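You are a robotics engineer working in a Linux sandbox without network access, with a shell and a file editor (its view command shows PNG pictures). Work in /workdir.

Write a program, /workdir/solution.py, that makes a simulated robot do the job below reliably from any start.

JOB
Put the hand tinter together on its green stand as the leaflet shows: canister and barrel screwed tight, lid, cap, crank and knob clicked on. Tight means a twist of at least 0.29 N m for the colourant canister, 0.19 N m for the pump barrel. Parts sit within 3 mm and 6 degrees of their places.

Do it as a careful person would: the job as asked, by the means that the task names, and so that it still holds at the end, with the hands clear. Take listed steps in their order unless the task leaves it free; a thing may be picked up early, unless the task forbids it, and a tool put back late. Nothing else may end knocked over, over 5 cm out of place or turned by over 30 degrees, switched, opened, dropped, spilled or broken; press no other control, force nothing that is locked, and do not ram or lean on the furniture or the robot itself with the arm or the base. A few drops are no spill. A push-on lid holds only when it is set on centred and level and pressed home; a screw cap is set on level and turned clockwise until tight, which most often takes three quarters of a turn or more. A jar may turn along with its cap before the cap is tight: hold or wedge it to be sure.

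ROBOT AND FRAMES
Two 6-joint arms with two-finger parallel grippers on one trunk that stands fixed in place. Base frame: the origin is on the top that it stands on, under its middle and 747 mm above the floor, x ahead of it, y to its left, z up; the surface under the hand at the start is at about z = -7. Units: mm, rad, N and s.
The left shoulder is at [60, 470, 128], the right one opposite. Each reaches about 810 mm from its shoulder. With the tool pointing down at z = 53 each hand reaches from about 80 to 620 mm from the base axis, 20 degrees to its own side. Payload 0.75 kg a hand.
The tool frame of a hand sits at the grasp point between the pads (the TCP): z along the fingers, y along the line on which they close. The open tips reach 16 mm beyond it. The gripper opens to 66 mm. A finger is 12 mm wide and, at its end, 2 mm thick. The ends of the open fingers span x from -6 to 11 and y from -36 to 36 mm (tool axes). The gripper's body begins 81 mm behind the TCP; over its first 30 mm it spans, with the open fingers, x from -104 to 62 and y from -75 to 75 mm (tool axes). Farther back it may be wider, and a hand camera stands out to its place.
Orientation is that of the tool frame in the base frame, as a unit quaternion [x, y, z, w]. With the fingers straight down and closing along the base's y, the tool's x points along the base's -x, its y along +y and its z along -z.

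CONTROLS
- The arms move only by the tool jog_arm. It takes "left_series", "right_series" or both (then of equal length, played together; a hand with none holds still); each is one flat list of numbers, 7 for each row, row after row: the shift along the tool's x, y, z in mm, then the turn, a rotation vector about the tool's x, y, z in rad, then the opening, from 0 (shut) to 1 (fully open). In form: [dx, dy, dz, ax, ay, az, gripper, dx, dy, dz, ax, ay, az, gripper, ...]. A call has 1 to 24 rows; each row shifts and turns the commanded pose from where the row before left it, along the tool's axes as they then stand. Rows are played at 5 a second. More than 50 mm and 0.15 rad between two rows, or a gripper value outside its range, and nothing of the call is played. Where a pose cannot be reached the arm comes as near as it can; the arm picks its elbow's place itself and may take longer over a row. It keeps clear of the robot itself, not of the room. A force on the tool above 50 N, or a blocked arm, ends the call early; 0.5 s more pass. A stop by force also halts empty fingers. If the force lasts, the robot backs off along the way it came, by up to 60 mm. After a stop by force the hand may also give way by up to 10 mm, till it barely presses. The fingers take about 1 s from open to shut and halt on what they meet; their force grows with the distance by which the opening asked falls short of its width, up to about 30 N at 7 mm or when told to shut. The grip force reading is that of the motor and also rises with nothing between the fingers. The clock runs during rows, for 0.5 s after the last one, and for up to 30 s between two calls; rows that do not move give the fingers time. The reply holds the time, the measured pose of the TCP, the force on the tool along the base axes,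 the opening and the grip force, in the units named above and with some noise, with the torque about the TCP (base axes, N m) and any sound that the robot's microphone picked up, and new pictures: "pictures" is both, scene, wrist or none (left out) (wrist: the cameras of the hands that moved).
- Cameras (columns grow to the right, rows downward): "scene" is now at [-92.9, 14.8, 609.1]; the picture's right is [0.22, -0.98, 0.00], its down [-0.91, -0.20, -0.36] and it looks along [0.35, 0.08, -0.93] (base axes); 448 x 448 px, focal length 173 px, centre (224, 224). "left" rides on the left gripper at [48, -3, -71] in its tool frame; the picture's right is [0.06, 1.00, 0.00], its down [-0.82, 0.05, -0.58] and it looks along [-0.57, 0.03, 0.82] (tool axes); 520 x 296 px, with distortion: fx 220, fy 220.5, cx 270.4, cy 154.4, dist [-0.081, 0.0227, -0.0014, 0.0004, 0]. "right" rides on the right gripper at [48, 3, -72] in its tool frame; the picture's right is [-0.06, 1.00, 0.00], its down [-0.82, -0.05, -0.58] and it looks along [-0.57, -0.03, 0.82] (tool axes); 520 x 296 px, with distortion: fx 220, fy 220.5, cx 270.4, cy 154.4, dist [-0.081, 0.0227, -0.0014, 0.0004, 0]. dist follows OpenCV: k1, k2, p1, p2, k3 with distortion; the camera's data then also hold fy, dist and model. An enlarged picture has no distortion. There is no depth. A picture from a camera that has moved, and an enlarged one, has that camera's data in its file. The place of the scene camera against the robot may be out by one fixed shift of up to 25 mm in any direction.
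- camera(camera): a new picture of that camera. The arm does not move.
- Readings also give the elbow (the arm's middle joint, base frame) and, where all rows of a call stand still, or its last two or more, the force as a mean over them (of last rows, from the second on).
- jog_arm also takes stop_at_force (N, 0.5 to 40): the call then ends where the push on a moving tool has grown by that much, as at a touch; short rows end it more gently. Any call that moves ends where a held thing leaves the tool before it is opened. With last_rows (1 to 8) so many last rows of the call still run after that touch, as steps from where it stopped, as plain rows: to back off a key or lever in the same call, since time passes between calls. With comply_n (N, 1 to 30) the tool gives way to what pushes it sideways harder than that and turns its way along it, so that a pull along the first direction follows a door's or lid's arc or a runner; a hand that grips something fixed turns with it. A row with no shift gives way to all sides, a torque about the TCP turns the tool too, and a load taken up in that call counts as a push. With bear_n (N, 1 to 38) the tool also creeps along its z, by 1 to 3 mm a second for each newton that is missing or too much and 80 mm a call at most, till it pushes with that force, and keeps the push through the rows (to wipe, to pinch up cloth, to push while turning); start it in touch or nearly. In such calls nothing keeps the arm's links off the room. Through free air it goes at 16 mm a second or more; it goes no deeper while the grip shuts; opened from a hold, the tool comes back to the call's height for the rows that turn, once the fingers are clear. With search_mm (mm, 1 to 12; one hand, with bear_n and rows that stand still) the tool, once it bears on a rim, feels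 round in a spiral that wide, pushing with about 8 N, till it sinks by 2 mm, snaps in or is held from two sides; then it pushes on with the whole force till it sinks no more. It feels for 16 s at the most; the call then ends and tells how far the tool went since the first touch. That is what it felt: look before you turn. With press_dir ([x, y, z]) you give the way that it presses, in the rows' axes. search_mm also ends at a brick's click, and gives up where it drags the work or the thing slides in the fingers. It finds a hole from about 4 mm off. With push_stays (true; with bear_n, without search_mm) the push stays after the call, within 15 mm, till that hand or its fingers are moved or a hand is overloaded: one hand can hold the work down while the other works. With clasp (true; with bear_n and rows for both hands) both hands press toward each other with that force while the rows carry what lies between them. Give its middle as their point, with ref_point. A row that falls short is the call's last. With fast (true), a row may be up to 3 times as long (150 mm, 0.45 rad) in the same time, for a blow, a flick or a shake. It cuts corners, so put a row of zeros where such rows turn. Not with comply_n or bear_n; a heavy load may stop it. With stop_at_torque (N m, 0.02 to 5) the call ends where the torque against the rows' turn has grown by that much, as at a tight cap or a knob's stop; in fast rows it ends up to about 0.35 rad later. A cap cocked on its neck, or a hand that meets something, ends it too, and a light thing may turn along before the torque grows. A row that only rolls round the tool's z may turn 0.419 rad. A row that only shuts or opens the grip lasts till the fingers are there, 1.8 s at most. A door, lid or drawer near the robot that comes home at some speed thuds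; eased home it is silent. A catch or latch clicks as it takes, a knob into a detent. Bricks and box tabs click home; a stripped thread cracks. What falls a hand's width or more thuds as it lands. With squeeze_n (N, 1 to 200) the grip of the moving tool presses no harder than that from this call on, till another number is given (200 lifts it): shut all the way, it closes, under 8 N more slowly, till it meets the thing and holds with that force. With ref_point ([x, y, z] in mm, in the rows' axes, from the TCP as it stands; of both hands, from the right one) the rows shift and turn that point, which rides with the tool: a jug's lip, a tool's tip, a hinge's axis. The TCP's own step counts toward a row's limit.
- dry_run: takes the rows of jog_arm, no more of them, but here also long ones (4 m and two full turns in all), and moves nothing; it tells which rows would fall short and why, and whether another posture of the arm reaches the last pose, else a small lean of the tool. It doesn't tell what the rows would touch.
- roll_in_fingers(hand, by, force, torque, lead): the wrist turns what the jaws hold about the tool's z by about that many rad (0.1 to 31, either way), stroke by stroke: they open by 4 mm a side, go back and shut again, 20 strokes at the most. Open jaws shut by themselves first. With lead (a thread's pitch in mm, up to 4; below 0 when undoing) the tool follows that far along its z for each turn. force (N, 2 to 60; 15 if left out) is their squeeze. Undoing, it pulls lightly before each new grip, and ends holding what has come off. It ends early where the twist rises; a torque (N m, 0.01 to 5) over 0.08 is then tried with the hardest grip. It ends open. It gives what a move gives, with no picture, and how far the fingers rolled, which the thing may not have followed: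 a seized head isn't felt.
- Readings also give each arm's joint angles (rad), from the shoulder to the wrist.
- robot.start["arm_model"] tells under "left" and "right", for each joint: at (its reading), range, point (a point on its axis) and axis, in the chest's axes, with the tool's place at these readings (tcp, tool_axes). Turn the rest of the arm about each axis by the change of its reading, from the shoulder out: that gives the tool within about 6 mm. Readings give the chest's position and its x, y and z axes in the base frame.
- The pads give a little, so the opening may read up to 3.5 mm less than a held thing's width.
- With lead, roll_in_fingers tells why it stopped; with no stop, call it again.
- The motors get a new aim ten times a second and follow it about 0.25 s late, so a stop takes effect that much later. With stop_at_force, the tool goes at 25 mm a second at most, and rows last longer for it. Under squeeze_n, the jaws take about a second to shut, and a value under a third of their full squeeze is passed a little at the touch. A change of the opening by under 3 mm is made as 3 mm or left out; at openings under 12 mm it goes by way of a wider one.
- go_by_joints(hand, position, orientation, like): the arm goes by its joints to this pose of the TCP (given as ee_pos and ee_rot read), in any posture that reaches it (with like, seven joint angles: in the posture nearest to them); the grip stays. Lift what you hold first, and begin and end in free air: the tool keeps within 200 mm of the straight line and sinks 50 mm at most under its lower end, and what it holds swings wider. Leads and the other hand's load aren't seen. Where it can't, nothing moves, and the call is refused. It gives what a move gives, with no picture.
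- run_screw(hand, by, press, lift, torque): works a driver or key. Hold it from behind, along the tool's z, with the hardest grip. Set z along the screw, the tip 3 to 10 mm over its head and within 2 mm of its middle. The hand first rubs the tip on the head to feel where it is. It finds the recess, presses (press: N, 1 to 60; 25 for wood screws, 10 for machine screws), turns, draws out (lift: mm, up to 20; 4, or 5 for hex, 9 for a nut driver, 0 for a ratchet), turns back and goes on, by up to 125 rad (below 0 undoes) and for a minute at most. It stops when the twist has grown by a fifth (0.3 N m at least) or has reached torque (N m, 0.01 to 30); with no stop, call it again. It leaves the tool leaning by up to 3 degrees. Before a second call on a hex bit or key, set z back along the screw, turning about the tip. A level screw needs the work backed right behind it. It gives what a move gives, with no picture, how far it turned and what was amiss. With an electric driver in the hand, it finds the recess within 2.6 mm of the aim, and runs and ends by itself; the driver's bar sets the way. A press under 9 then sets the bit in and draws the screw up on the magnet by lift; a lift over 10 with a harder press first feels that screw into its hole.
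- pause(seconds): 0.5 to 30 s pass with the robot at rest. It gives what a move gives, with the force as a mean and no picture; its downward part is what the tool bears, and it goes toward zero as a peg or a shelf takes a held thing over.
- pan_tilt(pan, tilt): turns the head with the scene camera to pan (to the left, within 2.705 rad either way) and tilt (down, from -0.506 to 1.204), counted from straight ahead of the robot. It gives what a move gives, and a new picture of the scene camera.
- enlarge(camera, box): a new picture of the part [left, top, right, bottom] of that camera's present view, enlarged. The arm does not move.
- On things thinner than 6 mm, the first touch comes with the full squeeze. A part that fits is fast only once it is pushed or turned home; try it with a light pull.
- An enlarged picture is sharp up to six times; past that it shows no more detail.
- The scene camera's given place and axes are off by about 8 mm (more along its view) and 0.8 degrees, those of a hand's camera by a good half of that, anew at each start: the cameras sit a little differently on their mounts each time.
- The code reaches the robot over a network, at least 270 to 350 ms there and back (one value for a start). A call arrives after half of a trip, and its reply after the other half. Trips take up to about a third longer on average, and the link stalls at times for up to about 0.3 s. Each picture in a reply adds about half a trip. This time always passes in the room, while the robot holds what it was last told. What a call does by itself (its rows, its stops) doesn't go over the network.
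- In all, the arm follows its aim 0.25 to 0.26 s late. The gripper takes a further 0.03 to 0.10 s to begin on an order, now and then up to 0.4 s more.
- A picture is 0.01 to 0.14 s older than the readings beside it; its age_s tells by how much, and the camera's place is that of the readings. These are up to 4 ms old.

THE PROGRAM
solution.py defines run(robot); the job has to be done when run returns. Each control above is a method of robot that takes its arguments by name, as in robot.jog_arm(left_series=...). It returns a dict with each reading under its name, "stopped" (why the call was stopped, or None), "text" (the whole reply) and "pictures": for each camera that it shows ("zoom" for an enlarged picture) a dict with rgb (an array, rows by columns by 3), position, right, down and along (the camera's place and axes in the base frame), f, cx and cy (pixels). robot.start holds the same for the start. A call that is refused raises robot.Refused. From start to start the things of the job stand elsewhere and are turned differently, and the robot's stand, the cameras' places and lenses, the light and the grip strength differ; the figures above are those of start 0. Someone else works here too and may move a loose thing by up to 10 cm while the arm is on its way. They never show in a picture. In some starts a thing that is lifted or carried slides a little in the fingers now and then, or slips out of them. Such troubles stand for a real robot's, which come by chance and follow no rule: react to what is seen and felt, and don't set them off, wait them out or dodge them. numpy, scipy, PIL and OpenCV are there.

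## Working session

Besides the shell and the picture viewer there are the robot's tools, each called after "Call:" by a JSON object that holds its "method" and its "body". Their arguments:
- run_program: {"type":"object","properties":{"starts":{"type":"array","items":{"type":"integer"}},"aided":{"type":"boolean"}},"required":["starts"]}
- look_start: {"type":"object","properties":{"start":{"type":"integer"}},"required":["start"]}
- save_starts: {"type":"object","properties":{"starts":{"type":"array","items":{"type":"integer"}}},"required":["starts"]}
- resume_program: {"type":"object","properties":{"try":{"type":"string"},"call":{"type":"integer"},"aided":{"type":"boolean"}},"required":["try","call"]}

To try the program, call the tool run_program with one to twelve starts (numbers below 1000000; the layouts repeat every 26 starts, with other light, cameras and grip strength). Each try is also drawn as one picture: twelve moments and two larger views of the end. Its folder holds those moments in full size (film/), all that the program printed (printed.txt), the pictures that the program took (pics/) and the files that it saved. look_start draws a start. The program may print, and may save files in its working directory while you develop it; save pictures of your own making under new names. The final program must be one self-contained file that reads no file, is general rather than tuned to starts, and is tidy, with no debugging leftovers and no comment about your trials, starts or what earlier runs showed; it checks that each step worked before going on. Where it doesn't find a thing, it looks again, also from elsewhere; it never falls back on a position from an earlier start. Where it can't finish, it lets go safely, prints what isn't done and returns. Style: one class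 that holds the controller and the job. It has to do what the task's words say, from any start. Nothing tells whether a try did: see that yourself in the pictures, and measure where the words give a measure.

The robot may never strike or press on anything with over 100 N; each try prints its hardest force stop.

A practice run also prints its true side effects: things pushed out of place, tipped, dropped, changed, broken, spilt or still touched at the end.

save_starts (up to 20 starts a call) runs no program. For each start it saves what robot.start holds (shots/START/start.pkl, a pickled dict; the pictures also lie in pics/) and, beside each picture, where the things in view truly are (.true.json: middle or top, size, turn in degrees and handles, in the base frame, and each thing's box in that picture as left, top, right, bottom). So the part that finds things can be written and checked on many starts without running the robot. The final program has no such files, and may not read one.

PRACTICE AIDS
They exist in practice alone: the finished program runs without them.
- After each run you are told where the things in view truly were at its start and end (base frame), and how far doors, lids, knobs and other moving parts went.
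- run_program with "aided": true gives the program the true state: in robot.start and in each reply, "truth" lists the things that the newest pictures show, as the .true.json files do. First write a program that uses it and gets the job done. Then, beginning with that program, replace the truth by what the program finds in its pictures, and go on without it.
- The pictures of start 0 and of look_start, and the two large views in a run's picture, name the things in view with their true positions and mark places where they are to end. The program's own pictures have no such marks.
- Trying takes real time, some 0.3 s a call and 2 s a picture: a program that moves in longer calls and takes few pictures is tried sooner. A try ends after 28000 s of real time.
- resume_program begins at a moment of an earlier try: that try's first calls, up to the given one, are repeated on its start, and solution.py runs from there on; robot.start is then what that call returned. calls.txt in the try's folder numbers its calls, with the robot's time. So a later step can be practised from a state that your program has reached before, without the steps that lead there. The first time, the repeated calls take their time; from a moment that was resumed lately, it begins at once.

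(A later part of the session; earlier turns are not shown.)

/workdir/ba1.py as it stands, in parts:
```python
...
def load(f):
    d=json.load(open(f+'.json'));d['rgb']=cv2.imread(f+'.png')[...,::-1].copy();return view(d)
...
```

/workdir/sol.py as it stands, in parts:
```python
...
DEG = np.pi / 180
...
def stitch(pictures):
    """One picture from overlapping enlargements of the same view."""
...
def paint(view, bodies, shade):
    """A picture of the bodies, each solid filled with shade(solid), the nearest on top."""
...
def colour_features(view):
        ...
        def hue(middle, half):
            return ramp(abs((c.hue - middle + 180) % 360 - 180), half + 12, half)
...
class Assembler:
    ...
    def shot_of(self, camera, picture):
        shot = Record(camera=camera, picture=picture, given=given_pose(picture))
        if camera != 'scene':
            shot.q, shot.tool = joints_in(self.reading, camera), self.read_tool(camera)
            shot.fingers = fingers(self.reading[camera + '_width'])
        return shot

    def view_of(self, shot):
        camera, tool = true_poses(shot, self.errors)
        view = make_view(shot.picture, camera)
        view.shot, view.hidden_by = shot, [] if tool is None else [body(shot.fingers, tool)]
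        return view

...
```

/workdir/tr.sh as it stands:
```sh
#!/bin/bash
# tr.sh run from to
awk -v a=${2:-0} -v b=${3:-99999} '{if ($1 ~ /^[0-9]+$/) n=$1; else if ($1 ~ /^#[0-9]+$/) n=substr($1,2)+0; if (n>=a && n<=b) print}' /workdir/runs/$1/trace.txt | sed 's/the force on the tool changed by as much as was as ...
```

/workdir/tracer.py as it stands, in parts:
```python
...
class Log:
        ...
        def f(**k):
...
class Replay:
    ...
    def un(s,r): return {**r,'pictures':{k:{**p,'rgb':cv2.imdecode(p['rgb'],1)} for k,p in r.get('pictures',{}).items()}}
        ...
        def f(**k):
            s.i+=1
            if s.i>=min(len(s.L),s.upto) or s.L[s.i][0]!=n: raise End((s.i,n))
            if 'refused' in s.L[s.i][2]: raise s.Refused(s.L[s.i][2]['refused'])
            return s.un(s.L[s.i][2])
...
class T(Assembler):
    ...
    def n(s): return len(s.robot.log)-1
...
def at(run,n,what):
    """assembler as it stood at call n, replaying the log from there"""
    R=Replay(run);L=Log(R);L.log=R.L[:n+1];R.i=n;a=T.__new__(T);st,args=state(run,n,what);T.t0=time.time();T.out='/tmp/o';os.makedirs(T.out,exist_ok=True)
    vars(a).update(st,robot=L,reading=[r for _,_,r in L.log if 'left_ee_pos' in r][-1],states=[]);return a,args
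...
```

Call:
{"method": "run_program", "body": {"starts": [32,58,64,90,59,78,60,63,61,55,57,62], "aided": true}}

```text
start 32: the program ran to its end; ended at 1444 s after 853 calls; force stops 0; side effects: none; picture: runs/050_start32/film.png
truly, at the start (base frame, mm): canister seal middle [378.0, 391.0, -6.0], turned -45.0 degrees; stirring paddle middle [334.0, 81.0, 51.0], turned -105.0 degrees; pump plunger middle [317.0, 18.0, 47.0], turned -105.0 degrees; dose collar middle [163.0, 30.0, -3.0], turned 167.0 degrees; colourant canister middle [423.0, 216.0, 18.0], turned -68.0 degrees; canister lid middle [363.0, 517.0, -1.0], turned -118.0 degrees; stirring crank middle [222.0, 451.0, -1.0], turned -8.0 degrees; pump barrel middle [96.0, 130.0, 7.0], turned -86.0 degrees; barrel cap middle [223.0, 333.0, -1.0], turned 132.0 degrees; plunger knob middle [382.0, 156.0, 3.0], turned -139.0 degrees; leaflet middle [427.0, -568.0, 123.0], turned -105.0 degrees; teal t-shirt middle [252.0, -307.0, 22.0], its own corners (two of the hem, then the upper outer ends) [[174.0, -291.0, -8.0], [246.0, -301.0, -9.0], [275.0, -414.0, -9.0], [218.0, -218.0, -9.0]], the middle of its top edge [327.0, -349.0, -5.0], 20% lying open
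truly, at the end (base frame, mm): canister seal middle [286.0, 294.0, 64.0], turned -45.0 degrees; stirring paddle middle [286.0, 294.0, 142.0], turned -105.0 degrees; pump plunger middle [265.0, 212.0, 141.0], turned -133.0 degrees; dose collar middle [265.0, 212.0, 173.0], turned -132.0 degrees; colourant canister middle [286.0, 295.0, 121.0], turned -93.0 degrees; canister lid middle [286.0, 295.0, 176.0], turned 153.0 degrees; stirring crank middle [282.0, 280.0, 201.0], turned -104.0 degrees; pump barrel middle [265.0, 213.0, 108.0], turned -137.0 degrees; barrel cap middle [265.0, 213.0, 158.0], turned 146.0 degrees; plunger knob middle [265.0, 212.0, 197.0], turned -123.0 degrees; leaflet middle [427.0, -568.0, 123.0], turned -105.0 degrees; teal t-shirt middle [252.0, -307.0, 22.0], its own corners (two of the hem, then the upper outer ends) [[174.0, -291.0, -8.0], [246.0, -301.0, -9.0], [275.0, -414.0, -9.0], [218.0, -218.0, -9.0]], the middle of its top edge [327.0, -349.0, -5.0], 20% lying open
todo 0

start 58: the program ran to its end; ended at 1607 s after 892 calls; force stops 0; side effects: none; picture: runs/050_start58/film.png
truly, at the start (base frame, mm): canister seal middle [378.0, 391.0, -6.0], turned -45.0 degrees; stirring paddle middle [334.0, 81.0, 51.0], turned -105.0 degrees; pump plunger middle [317.0, 18.0, 47.0], turned -105.0 degrees; dose collar middle [163.0, 30.0, -3.0], turned 167.0 degrees; colourant canister middle [413.0, 242.0, 18.0], turned -68.0 degrees; canister lid middle [363.0, 517.0, -1.0], turned -118.0 degrees; stirring crank middle [222.0, 451.0, -1.0], turned -8.0 degrees; pump barrel middle [96.0, 130.0, 7.0], turned -86.0 degrees; barrel cap middle [223.0, 333.0, -1.0], turned 132.0 degrees; plunger knob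 middle [382.0, 158.0, 3.0], turned -139.0 degrees; leaflet middle [427.0, -568.0, 123.0], turned -105.0 degrees; teal t-shirt middle [252.0, -307.0, 22.0], its own corners (two of the hem, then the upper outer ends) [[174.0, -291.0, -8.0], [246.0, -301.0, -9.0], [275.0, -414.0, -9.0], [218.0, -218.0, -9.0]], the middle of its top edge [327.0, -349.0, -5.0], 20% lying open; leaflet middle [595.0, 139.0, 123.0], turned -107.0 degrees
truly, at the end (base frame, mm): canister seal middle [286.0, 294.0, 64.0], turned -59.0 degrees; stirring paddle middle [286.0, 294.0, 142.0], turned -106.0 degrees; pump plunger middle [265.0, 212.0, 141.0], turned -134.0 degrees; dose collar middle [265.0, 212.0, 173.0], turned -132.0 degrees; colourant canister middle [286.0, 295.0, 121.0], turned 69.0 degrees; canister lid middle [286.0, 295.0, 176.0], turned -131.0 degrees; stirring crank middle [282.0, 279.0, 201.0], turned -104.0 degrees; pump barrel middle [265.0, 213.0, 108.0], turned -150.0 degrees; barrel cap middle [265.0, 213.0, 158.0], turned 149.0 degrees; plunger knob middle [265.0, 212.0, 197.0], turned -124.0 degrees; leaflet middle [427.0, -568.0, 123.0], turned -105.0 degrees; teal t-shirt middle [252.0, -307.0, 22.0], its own corners (two of the hem, then the upper outer ends) [[174.0, -291.0, -8.0], [246.0, -301.0, -9.0], [275.0, -414.0, -9.0], [218.0, -218.0, -9.0]], the middle of its top edge [327.0, -349.0, -5.0], 20% lying open
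todo 0

start 64: the program ran to its end; ended at 1583 s after 937 calls; force stops 0; side effects: none; picture: runs/050_start64/film.png
truly, at the start (base frame, mm): canister seal middle [101.0, 231.0, -2.0], turned 116.0 degrees; stirring paddle middle [372.0, 63.0, 55.0], turned -93.0 degrees; pump valve middle [144.0, -64.0, 6.0], turned -81.0 degrees; pump plunger middle [369.0, -1.0, 51.0], turned -93.0 degrees; dose collar middle [177.0, 177.0, 1.0], turned -146.0 degrees; colourant canister middle [442.0, 231.0, 22.0], turned -88.0 degrees; canister lid middle [153.0, 316.0, 3.0], turned -166.0 degrees; stirring crank middle [371.0, 392.0, 3.0], turned -26.0 degrees; pump barrel middle [377.0, -137.0, 12.0], turned 127.0 degrees; barrel cap middle [439.0, -59.0, 3.0], turned -3.0 degrees; plunger knob middle [256.0, -133.0, 7.0], turned -1.0 degrees; teal t-shirt middle [370.0, -333.0, 26.0], its own corners (two of the hem, then the upper outer ends) [[291.0, -333.0, -4.0], [363.0, -328.0, -4.0], [414.0, -433.0, -5.0], [319.0, -253.0, -5.0]], the middle of its top edge [453.0, -359.0, -1.0], 20% lying open; leaflet middle [619.0, 144.0, 127.0], turned -88.0 degrees
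truly, at the end (base frame, mm): stirring paddle middle [282.0, 263.0, 146.0], turned -92.0 degrees; pump plunger middle [278.0, 178.0, 146.0], turned -80.0 degrees; dose collar middle [278.0, 178.0, 178.0], turned -134.0 degrees; colourant canister middle [282.0, 263.0, 125.0], turned -111.0 degrees; canister lid middle [282.0, 263.0, 180.0], turned -108.0 degrees; stirring crank middle [281.0, 248.0, 205.0], turned -93.0 degrees; pump barrel middle [278.0, 178.0, 112.0], turned -125.0 degrees; barrel cap middle [278.0, 178.0, 162.0], turned 68.0 degrees; plunger knob middle [278.0, 178.0, 202.0], turned -20.0 degrees; teal t-shirt middle [370.0, -333.0, 26.0], its own corners (two of the hem, then the upper outer ends) [[291.0, -333.0, -4.0], [363.0, -328.0, -4.0], [414.0, -433.0, -5.0], [319.0, -253.0, -5.0]], the middle of its top edge [453.0, -359.0, -1.0], 20% lying open; leaflet middle [595.0, -554.0, 127.0], turned -93.0 degrees
todo 0

start 90: the program ran to its end; ended at 1552 s after 888 calls; force stops 0; side effects: none; picture: runs/050_start90/film.png
truly, at the start (base frame, mm): canister seal middle [101.0, 231.0, -2.0], turned 116.0 degrees; stirring paddle middle [372.0, 63.0, 55.0], turned -93.0 degrees; pump valve middle [144.0, -64.0, 6.0], turned -81.0 degrees; pump plunger middle [369.0, -1.0, 51.0], turned -93.0 degrees; dose collar middle [177.0, 177.0, 1.0], turned -146.0 degrees; colourant canister middle [442.0, 231.0, 22.0], turned -88.0 degrees; canister lid middle [153.0, 316.0, 3.0], turned -166.0 degrees; stirring crank middle [371.0, 392.0, 3.0], turned -26.0 degrees; pump barrel middle [377.0, -137.0, 12.0], turned 127.0 degrees; barrel cap middle [439.0, -59.0, 3.0], turned -3.0 degrees; plunger knob middle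 [256.0, -133.0, 7.0], turned -1.0 degrees; leaflet middle [619.0, 144.0, 127.0], turned -88.0 degrees; teal t-shirt middle [370.0, -333.0, 26.0], its own corners (two of the hem, then the upper outer ends) [[291.0, -333.0, -4.0], [363.0, -328.0, -4.0], [414.0, -433.0, -5.0], [319.0, -253.0, -5.0]], the middle of its top edge [453.0, -359.0, -1.0], 20% lying open
truly, at the end (base frame, mm): stirring paddle middle [282.0, 263.0, 146.0], turned -93.0 degrees; pump plunger middle [278.0, 178.0, 146.0], turned -89.0 degrees; dose collar middle [277.0, 178.0, 178.0], turned 179.0 degrees; colourant canister middle [282.0, 263.0, 125.0], turned -102.0 degrees; canister lid middle [282.0, 263.0, 180.0], turned 171.0 degrees; stirring crank middle [281.0, 248.0, 205.0], turned -93.0 degrees; pump barrel middle [278.0, 178.0, 112.0], turned -123.0 degrees; barrel cap middle [278.0, 178.0, 162.0], turned 45.0 degrees; plunger knob middle [278.0, 178.0, 202.0], turned -21.0 degrees; teal t-shirt middle [370.0, -333.0, 26.0], its own corners (two of the hem, then the upper outer ends) [[291.0, -333.0, -4.0], [363.0, -328.0, -4.0], [414.0, -433.0, -5.0], [319.0, -253.0, -5.0]], the middle of its top edge [453.0, -359.0, -1.0], 20% lying open; leaflet middle [595.0, -554.0, 127.0], turned -93.0 degrees
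todo 0

start 59: the program ran to its end; ended at 1372 s after 797 calls; force stops 0; side effects: none; picture: runs/050_start59/film.png
truly, at the start (base frame, mm): canister seal middle [280.0, 365.0, -3.0], turned 78.0 degrees; stirring paddle middle [362.0, 74.0, 53.0], turned -84.0 degrees; pump plunger middle [368.0, 9.0, 50.0], turned -84.0 degrees; dose collar middle [106.0, -116.0, 0.0], turned 92.0 degrees; colourant canister middle [266.0, 508.0, 21.0], turned 175.0 degrees; canister lid middle [42.0, 306.0, 1.0], turned 112.0 degrees; stirring crank middle [362.0, 276.0, 1.0], turned 140.0 degrees; pump barrel middle [226.0, 18.0, 10.0], turned -142.0 degrees; barrel cap middle [165.0, -81.0, 1.0], turned -136.0 degrees; plunger knob middle [427.0, 105.0, 6.0], turned 60.0 degrees; teal t-shirt middle [418.0, -318.0, 24.0], its own corners (two of the hem, then the upper outer ends) [[340.0, -330.0, -6.0], [411.0, -315.0, -6.0], [477.0, -411.0, -6.0], [356.0, -247.0, -6.0]], the middle of its top edge [504.0, -332.0, -2.0], 20% lying open; leaflet middle [673.0, -503.0, 125.0], turned -84.0 degrees; leaflet middle [622.0, 286.0, 125.0], turned -87.0 degrees
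truly, at the end (base frame, mm): canister seal middle [243.0, 258.0, 67.0], turned 36.0 degrees; stirring paddle middle [243.0, 258.0, 144.0], turned -83.0 degrees; pump plunger middle [252.0, 174.0, 144.0], turned -99.0 degrees; dose collar middle [252.0, 173.0, 176.0], turned 67.0 degrees; colourant canister middle [243.0, 258.0, 123.0], turned 105.0 degrees; canister lid middle [243.0, 258.0, 178.0], turned 134.0 degrees; stirring crank middle [245.0, 243.0, 203.0], turned -85.0 degrees; pump barrel middle [252.0, 174.0, 110.0], turned -174.0 degrees; barrel cap middle [252.0, 174.0, 160.0], turned -130.0 degrees; plunger knob middle [252.0, 173.0, 200.0], turned 20.0 degrees; teal t-shirt middle [418.0, -318.0, 24.0], its own corners (two of the hem, then the upper outer ends) [[340.0, -330.0, -6.0], [411.0, -315.0, -6.0], [477.0, -411.0, -6.0], [356.0, -247.0, -6.0]], the middle of its top edge [504.0, -332.0, -2.0], 20% lying open
todo 0

start 78: the program ran to its end; ended at 1305 s after 792 calls; force stops 0; side effects: none; picture: runs/050_start78/film.png
truly, at the start (base frame, mm): canister seal middle [108.0, 219.0, -3.0], turned 175.0 degrees; stirring paddle middle [330.0, 59.0, 53.0], turned -94.0 degrees; pump valve middle [259.0, 96.0, 5.0], turned 145.0 degrees; pump plunger middle [326.0, -6.0, 50.0], turned -94.0 degrees; dose collar middle [431.0, 124.0, 0.0], turned -102.0 degrees; colourant canister middle [74.0, 133.0, 21.0], turned 30.0 degrees; canister lid middle [403.0, 389.0, 1.0], turned -79.0 degrees; stirring crank middle [167.0, 375.0, 1.0], turned -125.0 degrees; pump barrel middle [218.0, -86.0, 10.0], turned -91.0 degrees; barrel cap middle [145.0, 1.0, 1.0], turned 88.0 degrees; plunger knob middle [315.0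, 148.0, 6.0], turned 84.0 degrees; leaflet middle [544.0, -561.0, 125.0], turned -94.0 degrees; teal t-shirt middle [323.0, -337.0, 24.0], its own corners (two of the hem, then the upper outer ends) [[244.0, -337.0, -6.0], [316.0, -333.0, -6.0], [366.0, -439.0, -6.0], [273.0, -257.0, -6.0]], the middle of its top edge [405.0, -365.0, -3.0], 20% lying open; leaflet middle [600.0, 272.0, 125.0], turned -95.0 degrees
truly, at the end (base frame, mm): stirring paddle middle [243.0, 259.0, 144.0], turned -96.0 degrees; pump valve middle [237.0, 174.0, 76.0], turned 164.0 degrees; pump plunger middle [237.0, 174.0, 144.0], turned -90.0 degrees; dose collar middle [238.0, 174.0, 176.0], turned -106.0 degrees; colourant canister middle [243.0, 260.0, 123.0], turned 37.0 degrees; canister lid middle [243.0, 260.0, 178.0], turned -98.0 degrees; stirring crank middle [242.0, 244.0, 203.0], turned -92.0 degrees; pump barrel middle [237.0, 175.0, 110.0], turned 119.0 degrees; barrel cap middle [237.0, 175.0, 160.0], turned 145.0 degrees; plunger knob middle [238.0, 174.0, 200.0], turned 95.0 degrees; teal t-shirt middle [323.0, -337.0, 24.0], its own corners (two of the hem, then the upper outer ends) [[244.0, -337.0, -6.0], [316.0, -333.0, -6.0], [366.0, -439.0, -6.0], [273.0, -257.0, -6.0]], the middle of its top edge [405.0, -365.0, -3.0], 20% lying open; leaflet middle [544.0, -561.0, 125.0], turned -94.0 degrees
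todo 0

start 60: the program ran to its end; ended at 2078 s after 1213 calls; force stops 0; side effects: none; picture: runs/050_start60/film.png
truly, at the start (base frame, mm): canister seal middle [123.0, 131.0, -4.0], turned 170.0 degrees; stirring paddle middle [339.0, -43.0, 52.0], turned -95.0 degrees; pump plunger middle [333.0, -108.0, 49.0], turned -95.0 degrees; dose collar middle [270.0, -232.0, -1.0], turned 83.0 degrees; colourant canister middle [62.0, 271.0, 20.0], turned 39.0 degrees; canister lid middle [304.0, 306.0, 0.0], turned 134.0 degrees; stirring crank middle [351.0, 93.0, 1.0], turned 53.0 degrees; pump barrel middle [122.0, -37.0, 9.0], turned -106.0 degrees; barrel cap middle [420.0, 148.0, 0.0], turned 25.0 degrees; plunger knob middle [373.0, 23.0, 5.0], turned 120.0 degrees; leaflet middle [601.0, 96.0, 124.0], turned -108.0 degrees; teal t-shirt middle [323.0, -439.0, 24.0], its own corners (two of the hem, then the upper outer ends) [[244.0, -437.0, -7.0], [316.0, -434.0, -7.0], [363.0, -541.0, -7.0], [275.0, -358.0, -7.0]], the middle of its top edge [404.0, -468.0, -3.0], 20% lying open
truly, at the end (base frame, mm): stirring paddle middle [256.0, 159.0, 143.0], turned -94.0 degrees; pump plunger middle [249.0, 75.0, 143.0], turned -19.0 degrees; dose collar middle [249.0, 75.0, 175.0], turned 137.0 degrees; colourant canister middle [256.0, 160.0, 122.0], turned 94.0 degrees; canister lid middle [256.0, 160.0, 177.0], turned 99.0 degrees; stirring crank middle [255.0, 144.0, 202.0], turned -95.0 degrees; pump barrel middle [249.0, 75.0, 109.0], turned 16.0 degrees; barrel cap middle [249.0, 75.0, 159.0], turned 18.0 degrees; plunger knob middle [249.0, 75.0, 199.0], turned 85.0 degrees; teal t-shirt middle [323.0, -439.0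, 24.0], its own corners (two of the hem, then the upper outer ends) [[244.0, -437.0, -7.0], [316.0, -434.0, -7.0], [363.0, -541.0, -7.0], [275.0, -358.0, -7.0]], the middle of its top edge [404.0, -468.0, -3.0], 20% lying open; leaflet middle [539.0, -668.0, 124.0], turned -95.0 degrees
todo 0

start 63: the program ran to its end; ended at 1364 s after 946 calls; force stops 0; side effects: none; picture: runs/050_start63/film.png
truly, at the start (base frame, mm): canister seal middle [398.0, 290.0, 3.0], turned 154.0 degrees; stirring paddle middle [363.0, -26.0, 59.0], turned -96.0 degrees; pump valve middle [373.0, 38.0, 11.0], turned 70.0 degrees; pump plunger middle [356.0, -91.0, 56.0], turned -96.0 degrees; dose collar middle [452.0, 141.0, 6.0], turned -110.0 degrees; colourant canister middle [181.0, 23.0, 27.0], turned 103.0 degrees; canister lid middle [340.0, 452.0, 7.0], turned 115.0 degrees; stirring crank middle [195.0, 375.0, 8.0], turned 119.0 degrees; pump barrel middle [251.0, -110.0, 16.0], turned -128.0 degrees; barrel cap middle [204.0, 289.0, 7.0], turned -21.0 degrees; plunger knob middle [388.0, 172.0, 12.0], turned -139.0 degrees; teal t-shirt middle [338.0, -422.0, 31.0], its own corners (two of the hem, then the upper outer ends) [[259.0, -418.0, 0.0], [331.0, -417.0, 0.0], [376.0, -525.0, 0.0], [292.0, -339.0, 0.0]], the middle of its top edge [419.0, -453.0, 4.0], 20% lying open; leaflet middle [550.0, -655.0, 131.0], turned -96.0 degrees
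truly, at the end (base frame, mm): canister seal middle [425.0, 327.0, 3.0], turned 152.0 degrees; stirring paddle middle [363.0, -26.0, 59.0], turned -96.0 degrees; pump valve middle [373.0, 38.0, 11.0], turned 70.0 degrees; pump plunger middle [356.0, -91.0, 56.0], turned -96.0 degrees; dose collar middle [452.0, 141.0, 6.0], turned -110.0 degrees; colourant canister middle [181.0, 23.0, 27.0], turned 103.0 degrees; canister lid middle [340.0, 452.0, 7.0], turned 115.0 degrees; stirring crank middle [195.0, 375.0, 8.0], turned 119.0 degrees; pump barrel middle [251.0, -110.0, 16.0], turned -128.0 degrees; barrel cap middle [204.0, 289.0, 7.0], turned -21.0 degrees; plunger knob middle [388.0, 172.0, 12.0], turned -139.0 degrees; teal t-shirt middle [338.0, -422.0, 31.0], its own corners (two of the hem, then the upper outer ends) [[259.0, -418.0, 0.0], [331.0, -417.0, 0.0], [376.0, -525.0, 0.0], [292.0, -339.0, 0.0]], the middle of its top edge [419.0, -453.0, 4.0], 20% lying open; leaflet middle [550.0, -655.0, 131.0], turned -96.0 degrees
todo 11

start 61: the program ran to its end; ended at 1434 s after 825 calls; force stops 0; side effects: none; picture: runs/050_start61/film.png
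truly, at the start (base frame, mm): canister seal middle [367.0, 266.0, -5.0], turned 7.0 degrees; stirring paddle middle [352.0, -5.0, 52.0], turned -92.0 degrees; pump valve middle [404.0, 202.0, 3.0], turned 74.0 degrees; pump plunger middle [350.0, -70.0, 48.0], turned -92.0 degrees; dose collar middle [76.0, -70.0, -2.0], turned -143.0 degrees; colourant canister middle [107.0, 180.0, 19.0], turned 91.0 degrees; canister lid middle [141.0, 308.0, 0.0], turned -145.0 degrees; stirring crank middle [348.0, 159.0, 0.0], turned -154.0 degrees; pump barrel middle [438.0, -118.0, 8.0], turned 105.0 degrees; barrel cap middle [258.0, -195.0, 0.0], turned 94.0 degrees; plunger knob middle [422.0, 47.0, 4.0], turned -147.0 degrees; leaflet middle [622.0, 65.0, 124.0], turned -91.0 degrees; teal t-shirt middle [359.0, -401.0, 23.0], its own corners (two of the hem, then the upper outer ends) [[279.0, -404.0, -7.0], [352.0, -397.0, -8.0], [405.0, -501.0, -8.0], [306.0, -323.0, -8.0]], the middle of its top edge [442.0, -426.0, -4.0], 20% lying open
truly, at the end (base frame, mm): canister seal middle [257.0, 193.0, 65.0], turned 8.0 degrees; stirring paddle middle [257.0, 192.0, 143.0], turned -93.0 degrees; pump valve middle [255.0, 108.0, 74.0], turned 46.0 degrees; pump plunger middle [255.0, 107.0, 142.0], turned -55.0 degrees; dose collar middle [255.0, 107.0, 174.0], turned -45.0 degrees; colourant canister middle [257.0, 193.0, 122.0], turned 52.0 degrees; canister lid middle [257.0, 193.0, 177.0], turned -87.0 degrees; stirring crank middle [256.0, 177.0, 202.0], turned -96.0 degrees; pump barrel middle [255.0, 108.0, 109.0], turned -168.0 degrees; barrel cap middle [255.0, 108.0, 159.0], turned 167.0 degrees; plunger knob middle [255.0, 107.0, 198.0], turned 166.0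 degrees; teal t-shirt middle [359.0, -401.0, 23.0], its own corners (two of the hem, then the upper outer ends) [[279.0, -404.0, -7.0], [352.0, -397.0, -8.0], [405.0, -501.0, -8.0], [306.0, -323.0, -8.0]], the middle of its top edge [442.0, -426.0, -4.0], 20% lying open; leaflet middle [588.0, -617.0, 124.0], turned -92.0 degrees
todo 0

start 55: the program ran to its end; ended at 1600 s after 916 calls; force stops 0; side effects: none; picture: runs/050_start55/film.png
truly, at the start (base frame, mm): canister seal middle [360.0, 109.0, 0.0], turned -55.0 degrees; stirring paddle middle [327.0, -46.0, 56.0], turned -93.0 degrees; pump plunger middle [324.0, -111.0, 53.0], turned -93.0 degrees; dose collar middle [68.0, 46.0, 3.0], turned 13.0 degrees; colourant canister middle [204.0, 269.0, 24.0], turned -118.0 degrees; canister lid middle [376.0, 211.0, 4.0], turned -134.0 degrees; stirring crank middle [93.0, 152.0, 5.0], turned 17.0 degrees; pump barrel middle [42.0, -145.0, 13.0], turned -52.0 degrees; barrel cap middle [407.0, -24.0, 4.0], turned 159.0 degrees; plunger knob middle [411.0, -151.0, 9.0], turned -59.0 degrees; leaflet middle [593.0, 105.0, 128.0], turned -81.0 degrees
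truly, at the end (base frame, mm): canister seal middle [235.0, 154.0, 70.0], turned -92.0 degrees; stirring paddle middle [236.0, 153.0, 147.0], turned -93.0 degrees; pump plunger middle [232.0, 68.0, 147.0], turned -49.0 degrees; dose collar middle [232.0, 68.0, 179.0], turned 42.0 degrees; colourant canister middle [236.0, 154.0, 126.0], turned 97.0 degrees; canister lid middle [236.0, 154.0, 181.0], turned -139.0 degrees; stirring crank middle [235.0, 138.0, 206.0], turned -91.0 degrees; pump barrel middle [232.0, 69.0, 113.0], turned -123.0 degrees; barrel cap middle [232.0, 69.0, 164.0], turned 142.0 degrees; plunger knob middle [232.0, 68.0, 203.0], turned 41.0 degrees; teal t-shirt middle [327.0, -442.0, 28.0], its own corners (two of the hem, then the upper outer ends) [[248.0, -443.0, -3.0], [320.0, -437.0, -3.0], [372.0, -542.0, -3.0], [276.0, -363.0, -3.0]], the middle of its top edge [410.0, -468.0, 1.0], 20% lying open; leaflet middle [553.0, -661.0, 128.0], turned -93.0 degrees
todo 0

start 57: the program ran to its end; ended at 1622 s after 1002 calls; force stops 0; side effects: none; picture: runs/050_start57/film.png
truly, at the start (base frame, mm): canister seal middle [146.0, 361.0, 1.0], turned -84.0 degrees; stirring paddle middle [312.0, 16.0, 57.0], turned -76.0 degrees; pump valve middle [52.0, 72.0, 9.0], turned -5.0 degrees; pump plunger middle [328.0, -47.0, 54.0], turned -76.0 degrees; dose collar middle [424.0, -175.0, 4.0], turned 47.0 degrees; colourant canister middle [275.0, 461.0, 25.0], turned 55.0 degrees; canister lid middle [315.0, 144.0, 5.0], turned -112.0 degrees; stirring crank middle [290.0, 334.0, 6.0], turned -104.0 degrees; pump barrel middle [441.0, 24.0, 14.0], turned -118.0 degrees; barrel cap middle [19.0, 163.0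, 5.0], turned -18.0 degrees; plunger knob middle [223.0, -12.0, 10.0], turned 92.0 degrees; leaflet middle [523.0, 342.0, 129.0], turned -80.0 degrees; teal t-shirt middle [427.0, -362.0, 29.0], its own corners (two of the hem, then the upper outer ends) [[352.0, -387.0, -2.0], [419.0, -360.0, -2.0], [499.0, -446.0, -2.0], [355.0, -302.0, -2.0]], the middle of its top edge [514.0, -364.0, 2.0], 20% lying open
truly, at the end (base frame, mm): stirring paddle middle [167.0, 180.0, 148.0], turned -78.0 degrees; pump plunger middle [188.0, 99.0, 148.0], turned -160.0 degrees; dose collar middle [188.0, 99.0, 180.0], turned 105.0 degrees; colourant canister middle [167.0, 181.0, 127.0], turned 29.0 degrees; canister lid middle [167.0, 181.0, 182.0], turned -158.0 degrees; stirring crank middle [171.0, 166.0, 207.0], turned -74.0 degrees; pump barrel middle [188.0, 98.0, 114.0], turned 1.0 degrees; barrel cap middle [188.0, 98.0, 164.0], turned 10.0 degrees; plunger knob middle [188.0, 99.0, 204.0], turned 78.0 degrees; teal t-shirt middle [427.0, -362.0, 29.0], its own corners (two of the hem, then the upper outer ends) [[352.0, -387.0, -2.0], [419.0, -360.0, -2.0], [499.0, -446.0, -2.0], [355.0, -302.0, -2.0]], the middle of its top edge [514.0, -364.0, 2.0], 20% lying open; leaflet middle [523.0, 342.0, 129.0], turned -80.0 degrees
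todo 0

start 62: the program ran to its end; ended at 1517 s after 880 calls; force stops 1, the hardest at 50 N; side effects: none; picture: runs/050_start62/film.png
truly, at the start (base frame, mm): canister seal middle [157.0, 67.0, -3.0], turned 17.0 degrees; stirring paddle middle [371.0, -5.0, 54.0], turned -91.0 degrees; pump valve middle [514.0, -37.0, 5.0], turned -67.0 degrees; pump plunger middle [370.0, -70.0, 50.0], turned -91.0 degrees; dose collar middle [466.0, 7.0, 0.0], turned -105.0 degrees; colourant canister middle [313.0, 314.0, 21.0], turned 137.0 degrees; canister lid middle [430.0, 250.0, 2.0], turned -5.0 degrees; stirring crank middle [382.0, 493.0, 2.0], turned 146.0 degrees; pump barrel middle [96.0, -25.0, 10.0], turned -114.0 degrees; barrel cap middle [144.0, 232.0, 2.0], turned -7.0 degrees; plunger knob middle [236.0, -99.0, 6.0], turned -4.0 degrees; teal t-shirt middle [385.0, -400.0, 25.0], its own corners (two of the hem, then the upper outer ends) [[306.0, -404.0, -5.0], [378.0, -396.0, -6.0], [433.0, -499.0, -6.0], [331.0, -323.0, -6.0]], the middle of its top edge [468.0, -424.0, -2.0], 20% lying open; leaflet middle [637.0, 243.0, 126.0], turned -86.0 degrees
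truly, at the end (base frame, mm): stirring paddle middle [273.0, 191.0, 145.0], turned -88.0 degrees; pump plunger middle [272.0, 106.0, 144.0], turned -63.0 degrees; dose collar middle [272.0, 106.0, 176.0], turned -120.0 degrees; colourant canister middle [273.0, 191.0, 124.0], turned 56.0 degrees; canister lid middle [273.0, 191.0, 179.0], turned -20.0 degrees; stirring crank middle [273.0, 176.0, 204.0], turned -92.0 degrees; pump barrel middle [272.0, 106.0, 111.0], turned 149.0 degrees; barrel cap middle [272.0, 106.0, 161.0], turned 7.0 degrees; plunger knob middle [272.0, 106.0, 200.0], turned -20.0 degrees; teal t-shirt middle [385.0, -400.0, 25.0], its own corners (two of the hem, then the upper outer ends) [[306.0, -404.0, -5.0], [378.0, -396.0, -6.0], [433.0, -499.0, -6.0], [331.0, -323.0, -6.0]], the middle of its top edge [468.0, -424.0, -2.0], 20% lying open
todo 0
```

```bash
cd /workdir; ./tr.sh 050_start63 | head -70 | cut -c1-160; for s in 32 58 64 90 59 78 60 61 55 57 62; do echo "== $s"; grep -E "^[a-zA-Z]" runs/050_start$s/trace.txt; tail -1 runs/050_start$s/trace.txt; done
```

```text
 12 t5 room [([613.0, 58.0], 0.88), ([543.0, -653.0], 0.8)]
 37 t89 cal left 13 [-0. -0.1 -0.2 -1.2 2. 0.6] [0.8 0. 6.3] stand [271.6 136.9 -0.8] -96.3
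 37 t89 room [([610.0, 53.0], 0.9), ([537.0, -656.0], 0.81)]
 60 t164 cal right 25 [ 0.4 0.1 -0.1 -0.2 -0.4 0.8] [-2.1 2. 7.1] stand [277.2 140.6 -1. ] -95.6
 60 t164 room [([615.0, 58.0], 0.9), ([563.0, -687.0], 0.45)]
 60 t164 survey scene {'seal': 1.05, 'canister': 1.07, 'paddle': 0.97, 'lid': 1.0, 'crank': 1.03, 'valve': 1.05, 'barrel': 1.1, 'plunger': 0.97, 'cap': 0.99, 'c
 60 t164 STEP seal 303s
 60 t164 plan left via [420. 330.] z1.0 -82.6 3.6s
 67 t206 look seal r1.04 moved [ 0. -0.3 1. ] tilt 0 sunk 0.7
 67 t206 plan left via [420. 330.] z1.0 -71.9 0.8s
 71 t210 look seal r1.04 moved [-0.1 0.2 0.5] tilt 0 sunk 1.2
 71 t210 plan left via [420. 330.] z1.0 -71.6 0.8s
 80 t225 take left score -71.6 slant 0 site 6 w 36.5 [397.6 292.4 18.2]
 82 t226 load r1.04 sh0.80 [-0.3 0.1 -0.6] [ 0. -0.2 -0.1]
 89 t237 lower 4 [-202. 125.5 0.3] ok F [-2.1, 1.3, 11.3]
 92 t241 plan left via [420. 330.] z1.0 -81.6 0.9s
 96 t244 look seal r1.04 moved [-0.1 0.2 0.3] tilt 0 sunk 0.7
 96 t244 plan left via [420. 330.] z1.0 -71.9 0.8s
 100 t248 look seal r1.05 moved [-0.3 -0.2 0.6] tilt 0 sunk 1.3
 100 t248 plan left via [420. 330.] z1.0 -71.6 0.7s
 109 t262 take left score -71.6 slant 0 site 6 w 37.2 [424.7 329.6 18.4]
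 111 t264 load r1.03 sh0.80 [-0.2 0.3 0.8] [ 0. -0.8 0. ]
 119 t275 lower 5 [-202.1 124.5 -1.7] ok F [-8.4, 2.1, 11.0]
 122 t280 plan left via [420. 330.] z1.0 -81.6 2.5s
 126 t283 look seal r1.04 moved [-0.6 0.1 2.4] tilt 0 sunk 0.7
 126 t283 plan left via [420. 330.] z1.0 -71.9 2.3s
 130 t287 look seal r1.05 moved [ 0.1 -0. 0.4] tilt 0 sunk 1.1
 130 t287 plan left via [420. 330.] z1.0 -71.6 1.7s
 139 t302 take left score -71.6 slant 0 site 6 w 37.2 [423.4 329.8 18.2]
 141 t303 load r1.02 sh0.80 [0.2 0.3 0.8] [ 0.1 -1. -0. ]
 148 t313 lower 4 [-202.5 123.4 -0.4] ok F [-2.2, -0.6, 15.9]
 151 t318 plan left via [420. 330.] z1.0 -81.6 0.7s
 155 t321 look seal r1.04 moved [ 0.1 -0.2 1.1] tilt 0 sunk 0.8
 155 t321 plan left via [420. 330.] z1.0 -71.9 0.7s
 159 t325 look seal r1.05 moved [-0.1 -0. 0.4] tilt 0 sunk 1.2
 159 t325 plan left via [420. 330.] z1.0 -71.6 0.8s
 168 t339 take left score -71.6 slant 0 site 6 w 37.2 [423.2 329.9 18.3]
 170 t340 load r1.03 sh0.79 [-0.3 0.2 0.7] [ 0.1 -1. 0.1]
 177 t350 lower 4 [-202.3 125.2 -0.5] ok F [-2.5, 0.5, 13.6]
 180 t354 plan left via [420. 330.] z1.0 -81.6 0.9s
 184 t357 look seal r1.04 moved [-0.7 -0.1 1.1] tilt 1 sunk 0.6
 184 t357 plan left via [420. 330.] z1.0 -71.9 1.8s
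 188 t361 look seal r1.05 moved [-0.2 0.1 0.5] tilt 1 sunk 1.1
 188 t361 plan left via [420. 330.] z1.0 -71.6 1.0s
 197 t376 take left score -71.6 slant 0 site 6 w 37.2 [423.7 329.8 18.3]
 199 t377 load r1.03 sh0.79 [-0.5 0.2 0.4] [ 0.1 -0.7 0.1]
 206 t387 lower 4 [-202.3 124.8 0.3] ok F [-1.8, 0.3, 8.1]
seal: no good grip was found
 210 t394 STEP seal 531s
 210 t394 plan left via [420. 330.] z1.0 -81.9 0.8s
 214 t397 look seal r1.04 moved [-1. -0. 0.3] tilt 0 sunk 0.7
 214 t397 plan left via [420. 330.] z1.0 -71.9 0.8s
 218 t401 look seal r1.05 moved [0.3 0.2 0.5] tilt 0 sunk 1.2
 218 t401 plan left via [420. 330.] z1.0 -71.6 0.8s
 227 t415 take left score -71.6 slant 0 site 6 w 37.6 [422.6 328.7 18.2]
 229 t416 load r0.99 sh0.81 [-0.2 0.1 0.8] [ 0. -1.5 0. ]
 237 t428 lower 5 [-202.9 123.1 -1.6] ok F [-4.5, 2.0, 16.2]
 240 t432 plan left via [420. 330.] z1.0 -81.7 0.8s
 244 t435 look seal r1.04 moved [-0.5 0.3 2.1] tilt 0 sunk 0.8
 244 t435 plan left via [420. 330.] z1.0 -71.9 0.7s
 248 t439 look seal r1.04 moved [0.1 0. 0.5] tilt 0 sunk 1.3
 248 t439 plan left via [420. 330.] z1.0 -71.6 1.7s
 257 t454 take left score -71.6 slant 0 site 6 w 35.7 [421.3 328.4 18.2]
 259 t456 load r1.01 sh0.77 [ 0.8 0.2 -1.7] [-0.1 2.2 -0.1]
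 266 t466 lower 4 [-202.5 124.9 1.4] ok F [-2.9, 0.5, 14.6]
 269 t470 plan left via [420. 330.] z1.0 -81.5 0.9s
 273 t474 look seal r1.04 moved [ 0.4 -0.7 -0.8] tilt 0 sunk 0.6
 273 t474 plan left via [420. 330.] z1.0 -71.9 0.8s
 277 t477 look seal r1.05 moved [-0.3 -0.3 0.6] tilt 1 sunk 1.2
 277 t477 plan left via [420. 330.] z1.0 -71.6 0.7s
== 32
 853 t1444 END [] 1720s cpu 188 mem 285
== 58
canister: it slipped out of the fingers
 892 t1607 END [] 1855s cpu 219 mem 234
== 64
plunger: it is not home
 937 t1583 END [] 1795s cpu 143 mem 226
== 90
canister: it slipped out of the fingers
valve: it slipped out of the fingers
collar: it slipped out of the fingers
 888 t1552 END [] 1797s cpu 192 mem 226
== 59
 797 t1372 END [] 1539s cpu 99 mem 220
== 78
 792 t1305 END [] 1502s cpu 125 mem 226
== 60
paddle: it does not sit on its place
paddle: no hand can get at it
plunger: it slipped out of the fingers
plunger: it does not go in
1213 t2077 END [] 2249s cpu 258 mem 235
== 61
plunger: it does not lie well between the fingers
 825 t1433 END [] 1625s cpu 110 mem 222
== 55
crank: the fingers met something
cap: the fingers met something
 916 t1600 END [] 1777s cpu 160 mem 219
== 57
seal: the fingers met something
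crank: it does not sit on its place
1002 t1622 END [] 1825s cpu 123 mem 226
== 62
crank: the hand met something
valve: the fingers met something
 880 t1517 END [] 1678s cpu 115 mem 217
```

```bash
cd /workdir && cat > /tmp/a.py <<'E'
from tracer import *
a,_=at('050_start63',60,'plan')
print({k:(v.place.round(),round(float(v.rating),2)) for k,v in a.loose.items()});print(a.errors[:6]/DEG)
E
./py /tmp/a.py; ./py - <<'E'
import cv2
im=cv2.imread('/workdir/runs/050_start63/v0060_survey.jpg');cv2.imwrite('/tmp/n.jpg',im[80:560,150:900])
E
```

```text
{'paddle': (array([362., -24.,  59.]), 0.97), 'plunger': (array([356., -89.,  56.]), 0.97), 'barrel': (array([ 251., -110.,   16.]), 1.1), 'canister': (array([178.,  24.,  27.]), 1.07), 'knob': (array([385., 175.,  12.]), 1.06), 'valve': (array([372.,  41.,  11.]), 1.05), 'seal': (array([394., 293.,   3.]), 1.05), 'crank': (array([189., 377.,   8.]), 1.03), 'collar': (array([450., 145.,   6.]), 1.01), 'lid': (array([334., 454.,   8.]), 1.0), 'cap': (array([199., 290.,   8.]), 0.99)}
[ 0.9 -0.  -0.2 -1.2  2.   0.8]
```

View /tmp/n.jpg

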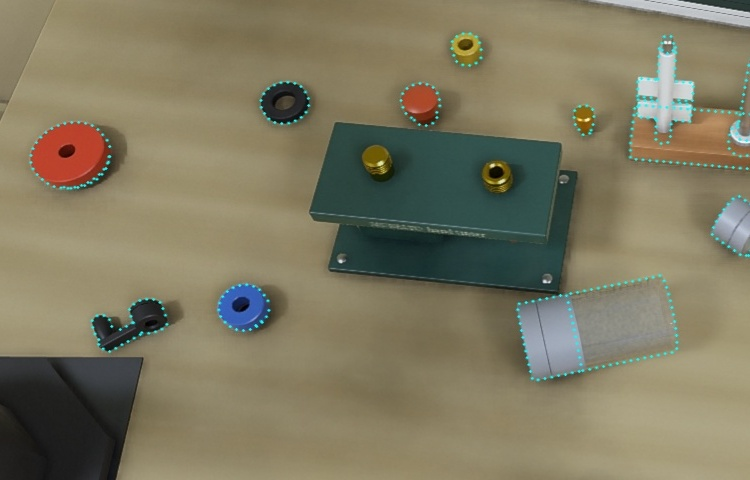

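```bash
cd /workdir && cat > t19.py <<'E'
# hue of the coloured things in every run's survey picture; heaps
from tracer import *
seen=set()
for d in sorted(glob.glob('runs/'+sys.argv[1]),reverse=True):
    run=d[5:]
    if not os.path.exists(d+'/states.pkl') or run[4:] in seen: continue
    seen.add(run[4:])
    S=pickle.load(open(d+'/states.pkl','rb'));x=[x for x in S if x[1]=='step']
    if not x or x[0][0]<30: continue
    a,_=at(run,x[0][0],'step');L=a.robot.r.L
    tiles=[a.robot.r.un(r)['pictures']['zoom'] for n,k,r in L[:14] if n=='enlarge' and k['camera']=='scene'][:6]
    v=a.view_of(a.shot_of('scene',stitch(tiles)));c=colour_features(v);out=[]
    for name,b in {'stand':a.mounted['stand'],**a.loose,**{'heap':f for f in a.furniture if f.solids[0].colour=='teal' and f.solids[0].middle[1]<-150}}.items():
        if name not in('stand','cap','lid','collar','valve','heap'): continue
        m=cv2.erode(paint(v,[b],lambda s:1),np.ones((5,5)))>0
        if name=='heap': m&=(c.hue>120)&(c.hue<260)
        if m.any(): out.append('%s %.0f/%.2f'%(name[:3],(np.median((np.float32(c.hue[m])+60)%360)-60),np.median(c.saturation[m])))
    print(run[9:],*out,'tab %.2f %.2f %.0f'%(c.table.warmth,c.table.tint,c.table.value),[f.solids[0].middle[:2].round().tolist() for f in a.furniture if f.solids[0].colour=='teal'],flush=True)
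E
./py t19.py '0[45]*'
```

```text
90 sta 152/0.32 col 44/0.77 cap 220/0.69 val 45/0.81 lid -2/0.63 hea 194/0.53 tab 0.24 0.08 142 [[383.0, -341.0]]
78 sta 132/0.21 lid 15/0.91 col 41/0.80 cap 230/0.56 val 34/0.74 hea 189/0.44 tab 0.33 0.27 202 [[331.0, -346.0]]
64 sta 157/0.31 cap 221/0.65 lid 16/0.85 col 43/0.85 val 35/0.78 hea 196/0.52 tab 0.36 0.11 177 [[381.0, -342.0]]
63 sta 170/0.37 val 41/0.87 col 48/0.72 lid 9/0.75 cap 221/0.68 hea 199/0.53 tab 0.28 0.07 155 [[284.0, 141.0], [354.0, -429.0]]
62 sta 141/0.30 val 41/0.88 lid 5/0.73 cap 221/0.67 col 43/0.88 hea 188/0.47 tab 0.45 0.16 155 [[396.0, -409.0]]
61 sta 162/0.38 val 33/0.82 cap 217/0.70 lid -8/0.76 col 44/0.75 hea 194/0.52 tab 0.37 0.21 155 [[367.0, -410.0]]
60 sta 152/0.35 cap 220/0.61 lid 3/0.64 col 44/0.73 val 41/0.78 hea 178/0.54 tab 0.51 0.05 210 [[336.0, -444.0]]
59 sta 150/0.30 val 44/0.81 col 45/0.85 lid 6/0.76 cap 225/0.62 hea 200/0.56 tab 0.34 0.28 229 [[425.0, -842.0], [430.0, -322.0]]
58 sta 151/0.39 lid 5/0.72 col 47/0.86 val 47/0.86 cap 224/0.66 hea 187/0.50 tab 0.45 0.04 152 [[262.0, -317.0]]
57 sta 136/0.30 lid 11/0.80 col 37/0.91 cap 222/0.63 val 35/0.90 hea 182/0.41 tab 0.74 0.21 152 [[434.0, -363.0]]
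55 sta 136/0.27 cap 223/0.66 lid 18/0.83 val 45/0.75 col 40/0.69 hea 183/0.42 tab 0.41 0.21 147 [[334.0, -451.0]]
32 sta 125/0.35 col 41/0.73 val 39/0.76 lid -1/0.65 cap 211/0.64 hea 170/0.48 tab 0.35 0.09 207 [[259.0, -314.0]]
6 sta 136/0.33 col 36/0.81 val 36/0.73 lid 1/0.66 cap 217/0.68 hea 196/0.48 tab 0.28 0.25 157 [[259.0, -312.0]]
56 sta 147/0.30 lid 3/0.76 val 38/0.94 cap 224/0.58 col 40/0.88 tab 0.50 0.20 195 [[419.0, -379.0], [490.0, -915.0]]
54 sta 150/0.33 col 40/0.83 val 35/0.90 cap 223/0.65 lid -1/0.69 hea 194/0.44 tab 0.40 0.19 148 [[376.0, -414.0]]
53 sta 140/0.32 lid 10/0.82 val 34/0.78 col 45/0.77 cap 224/0.63 hea 195/0.46 tab 0.43 0.23 212 [[297.0, -434.0]]
52 sta 151/0.32 lid -1/0.65 cap 214/0.66 col 40/0.63 val 44/0.64 hea 188/0.47 tab 0.17 0.06 184 [[333.0, -342.0]]
38 sta 143/0.32 cap 215/0.67 col 41/0.81 lid -1/0.73 val 37/0.82 hea 195/0.56 tab 0.35 0.14 172 [[381.0, -344.0]]
36 sta 138/0.28 cap 219/0.68 col 41/0.78 val 30/0.73 lid 8/0.77 hea 182/0.44 tab 0.42 0.14 171 [[399.0, -411.0]]
35 sta 124/0.29 cap 219/0.57 val 35/0.80 lid 16/0.89 col 40/0.74 hea 175/0.38 tab 0.59 0.16 165 [[362.0, -407.0]]
33 sta 151/0.32 val 41/0.84 lid -2/0.74 cap 217/0.65 col 43/0.93 hea 199/0.55 tab 0.35 0.27 202 [[431.0, -834.0], [431.0, -323.0]]
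31 sta 154/0.35 lid 16/0.84 col 42/0.94 val 38/0.85 cap 222/0.70 tab 0.46 0.14 160 [[433.0, -365.0], [526.0, -917.0]]
29 sta 154/0.33 lid -1/0.69 col 41/0.76 val 40/0.86 cap 220/0.69 hea 189/0.52 tab 0.36 0.32 156 [[337.0, -451.0]]
12 sta 118/0.24 cap 223/0.62 val 38/0.90 col 44/0.90 lid 6/0.68 hea 185/0.40 tab 0.54 0.22 158 [[380.0, -342.0]]
5 sta 140/0.35 lid 12/0.75 col 39/0.74 cap 212/0.71 val 42/0.92 tab 0.57 0.12 184 [[429.0, -364.0], [525.0, -928.0]]
37 sta 142/0.30 val 42/0.83 col 45/0.81 cap 215/0.65 lid 6/0.72 hea 193/0.49 tab 0.42 0.12 210 [[353.0, -425.0]]
34 sta 154/0.29 cap 225/0.63 lid 5/0.74 col 45/0.77 val 40/0.90 hea 187/0.50 tab 0.46 0.25 172 [[340.0, -444.0]]
30 sta 162/0.31 cap 221/0.70 lid 10/0.70 col 47/0.72 val 37/0.81 tab 0.49 0.15 160 [[419.0, -375.0], [493.0, -890.0]]
28 sta 138/0.32 cap 221/0.67 val 42/0.94 col 45/0.84 lid 9/0.85 hea 178/0.46 tab 0.40 0.18 131 [[375.0, -414.0]]
27 sta 142/0.34 lid -4/0.72 col 40/0.78 val 31/0.87 cap 217/0.70 hea 179/0.52 tab 0.37 0.23 153 [[296.0, -431.0]]
26 sta 153/0.26 lid 11/0.77 col 43/0.78 val 40/0.79 cap 220/0.71 hea 199/0.51 tab 0.28 0.15 149 [[334.0, -345.0]]
8 sta 137/0.22 cap 218/0.56 col 33/0.71 lid 9/0.78 val 34/0.79 hea 180/0.37 tab 0.37 0.21 164 [[332.0, -445.0]]
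4 sta 149/0.29 lid 5/0.77 cap 224/0.67 col 41/0.85 val 41/0.78 hea 196/0.45 tab 0.39 0.24 148 [[416.0, -377.0]]
2 sta 144/0.26 col 36/0.76 cap 224/0.65 val 40/0.88 lid -3/0.68 hea 197/0.48 tab 0.45 0.30 180 [[381.0, -413.0]]
11 sta 140/0.36 cap 217/0.60 col 49/0.87 val 45/0.88 lid 13/0.72 hea 182/0.45 tab 0.35 0.17 182 [[348.0, -426.0]]
1 sta 130/0.37 col 45/0.83 lid 8/0.72 val 46/0.85 cap 223/0.69 tab 0.76 0.05 115 [[285.0, -434.0]]
0 sta 140/0.33 col 48/0.73 lid 15/0.76 cap 220/0.62 val 47/0.94 hea 180/0.48 tab 0.26 0.13 173 [[247.0, -868.0], [336.0, -342.0]]
```

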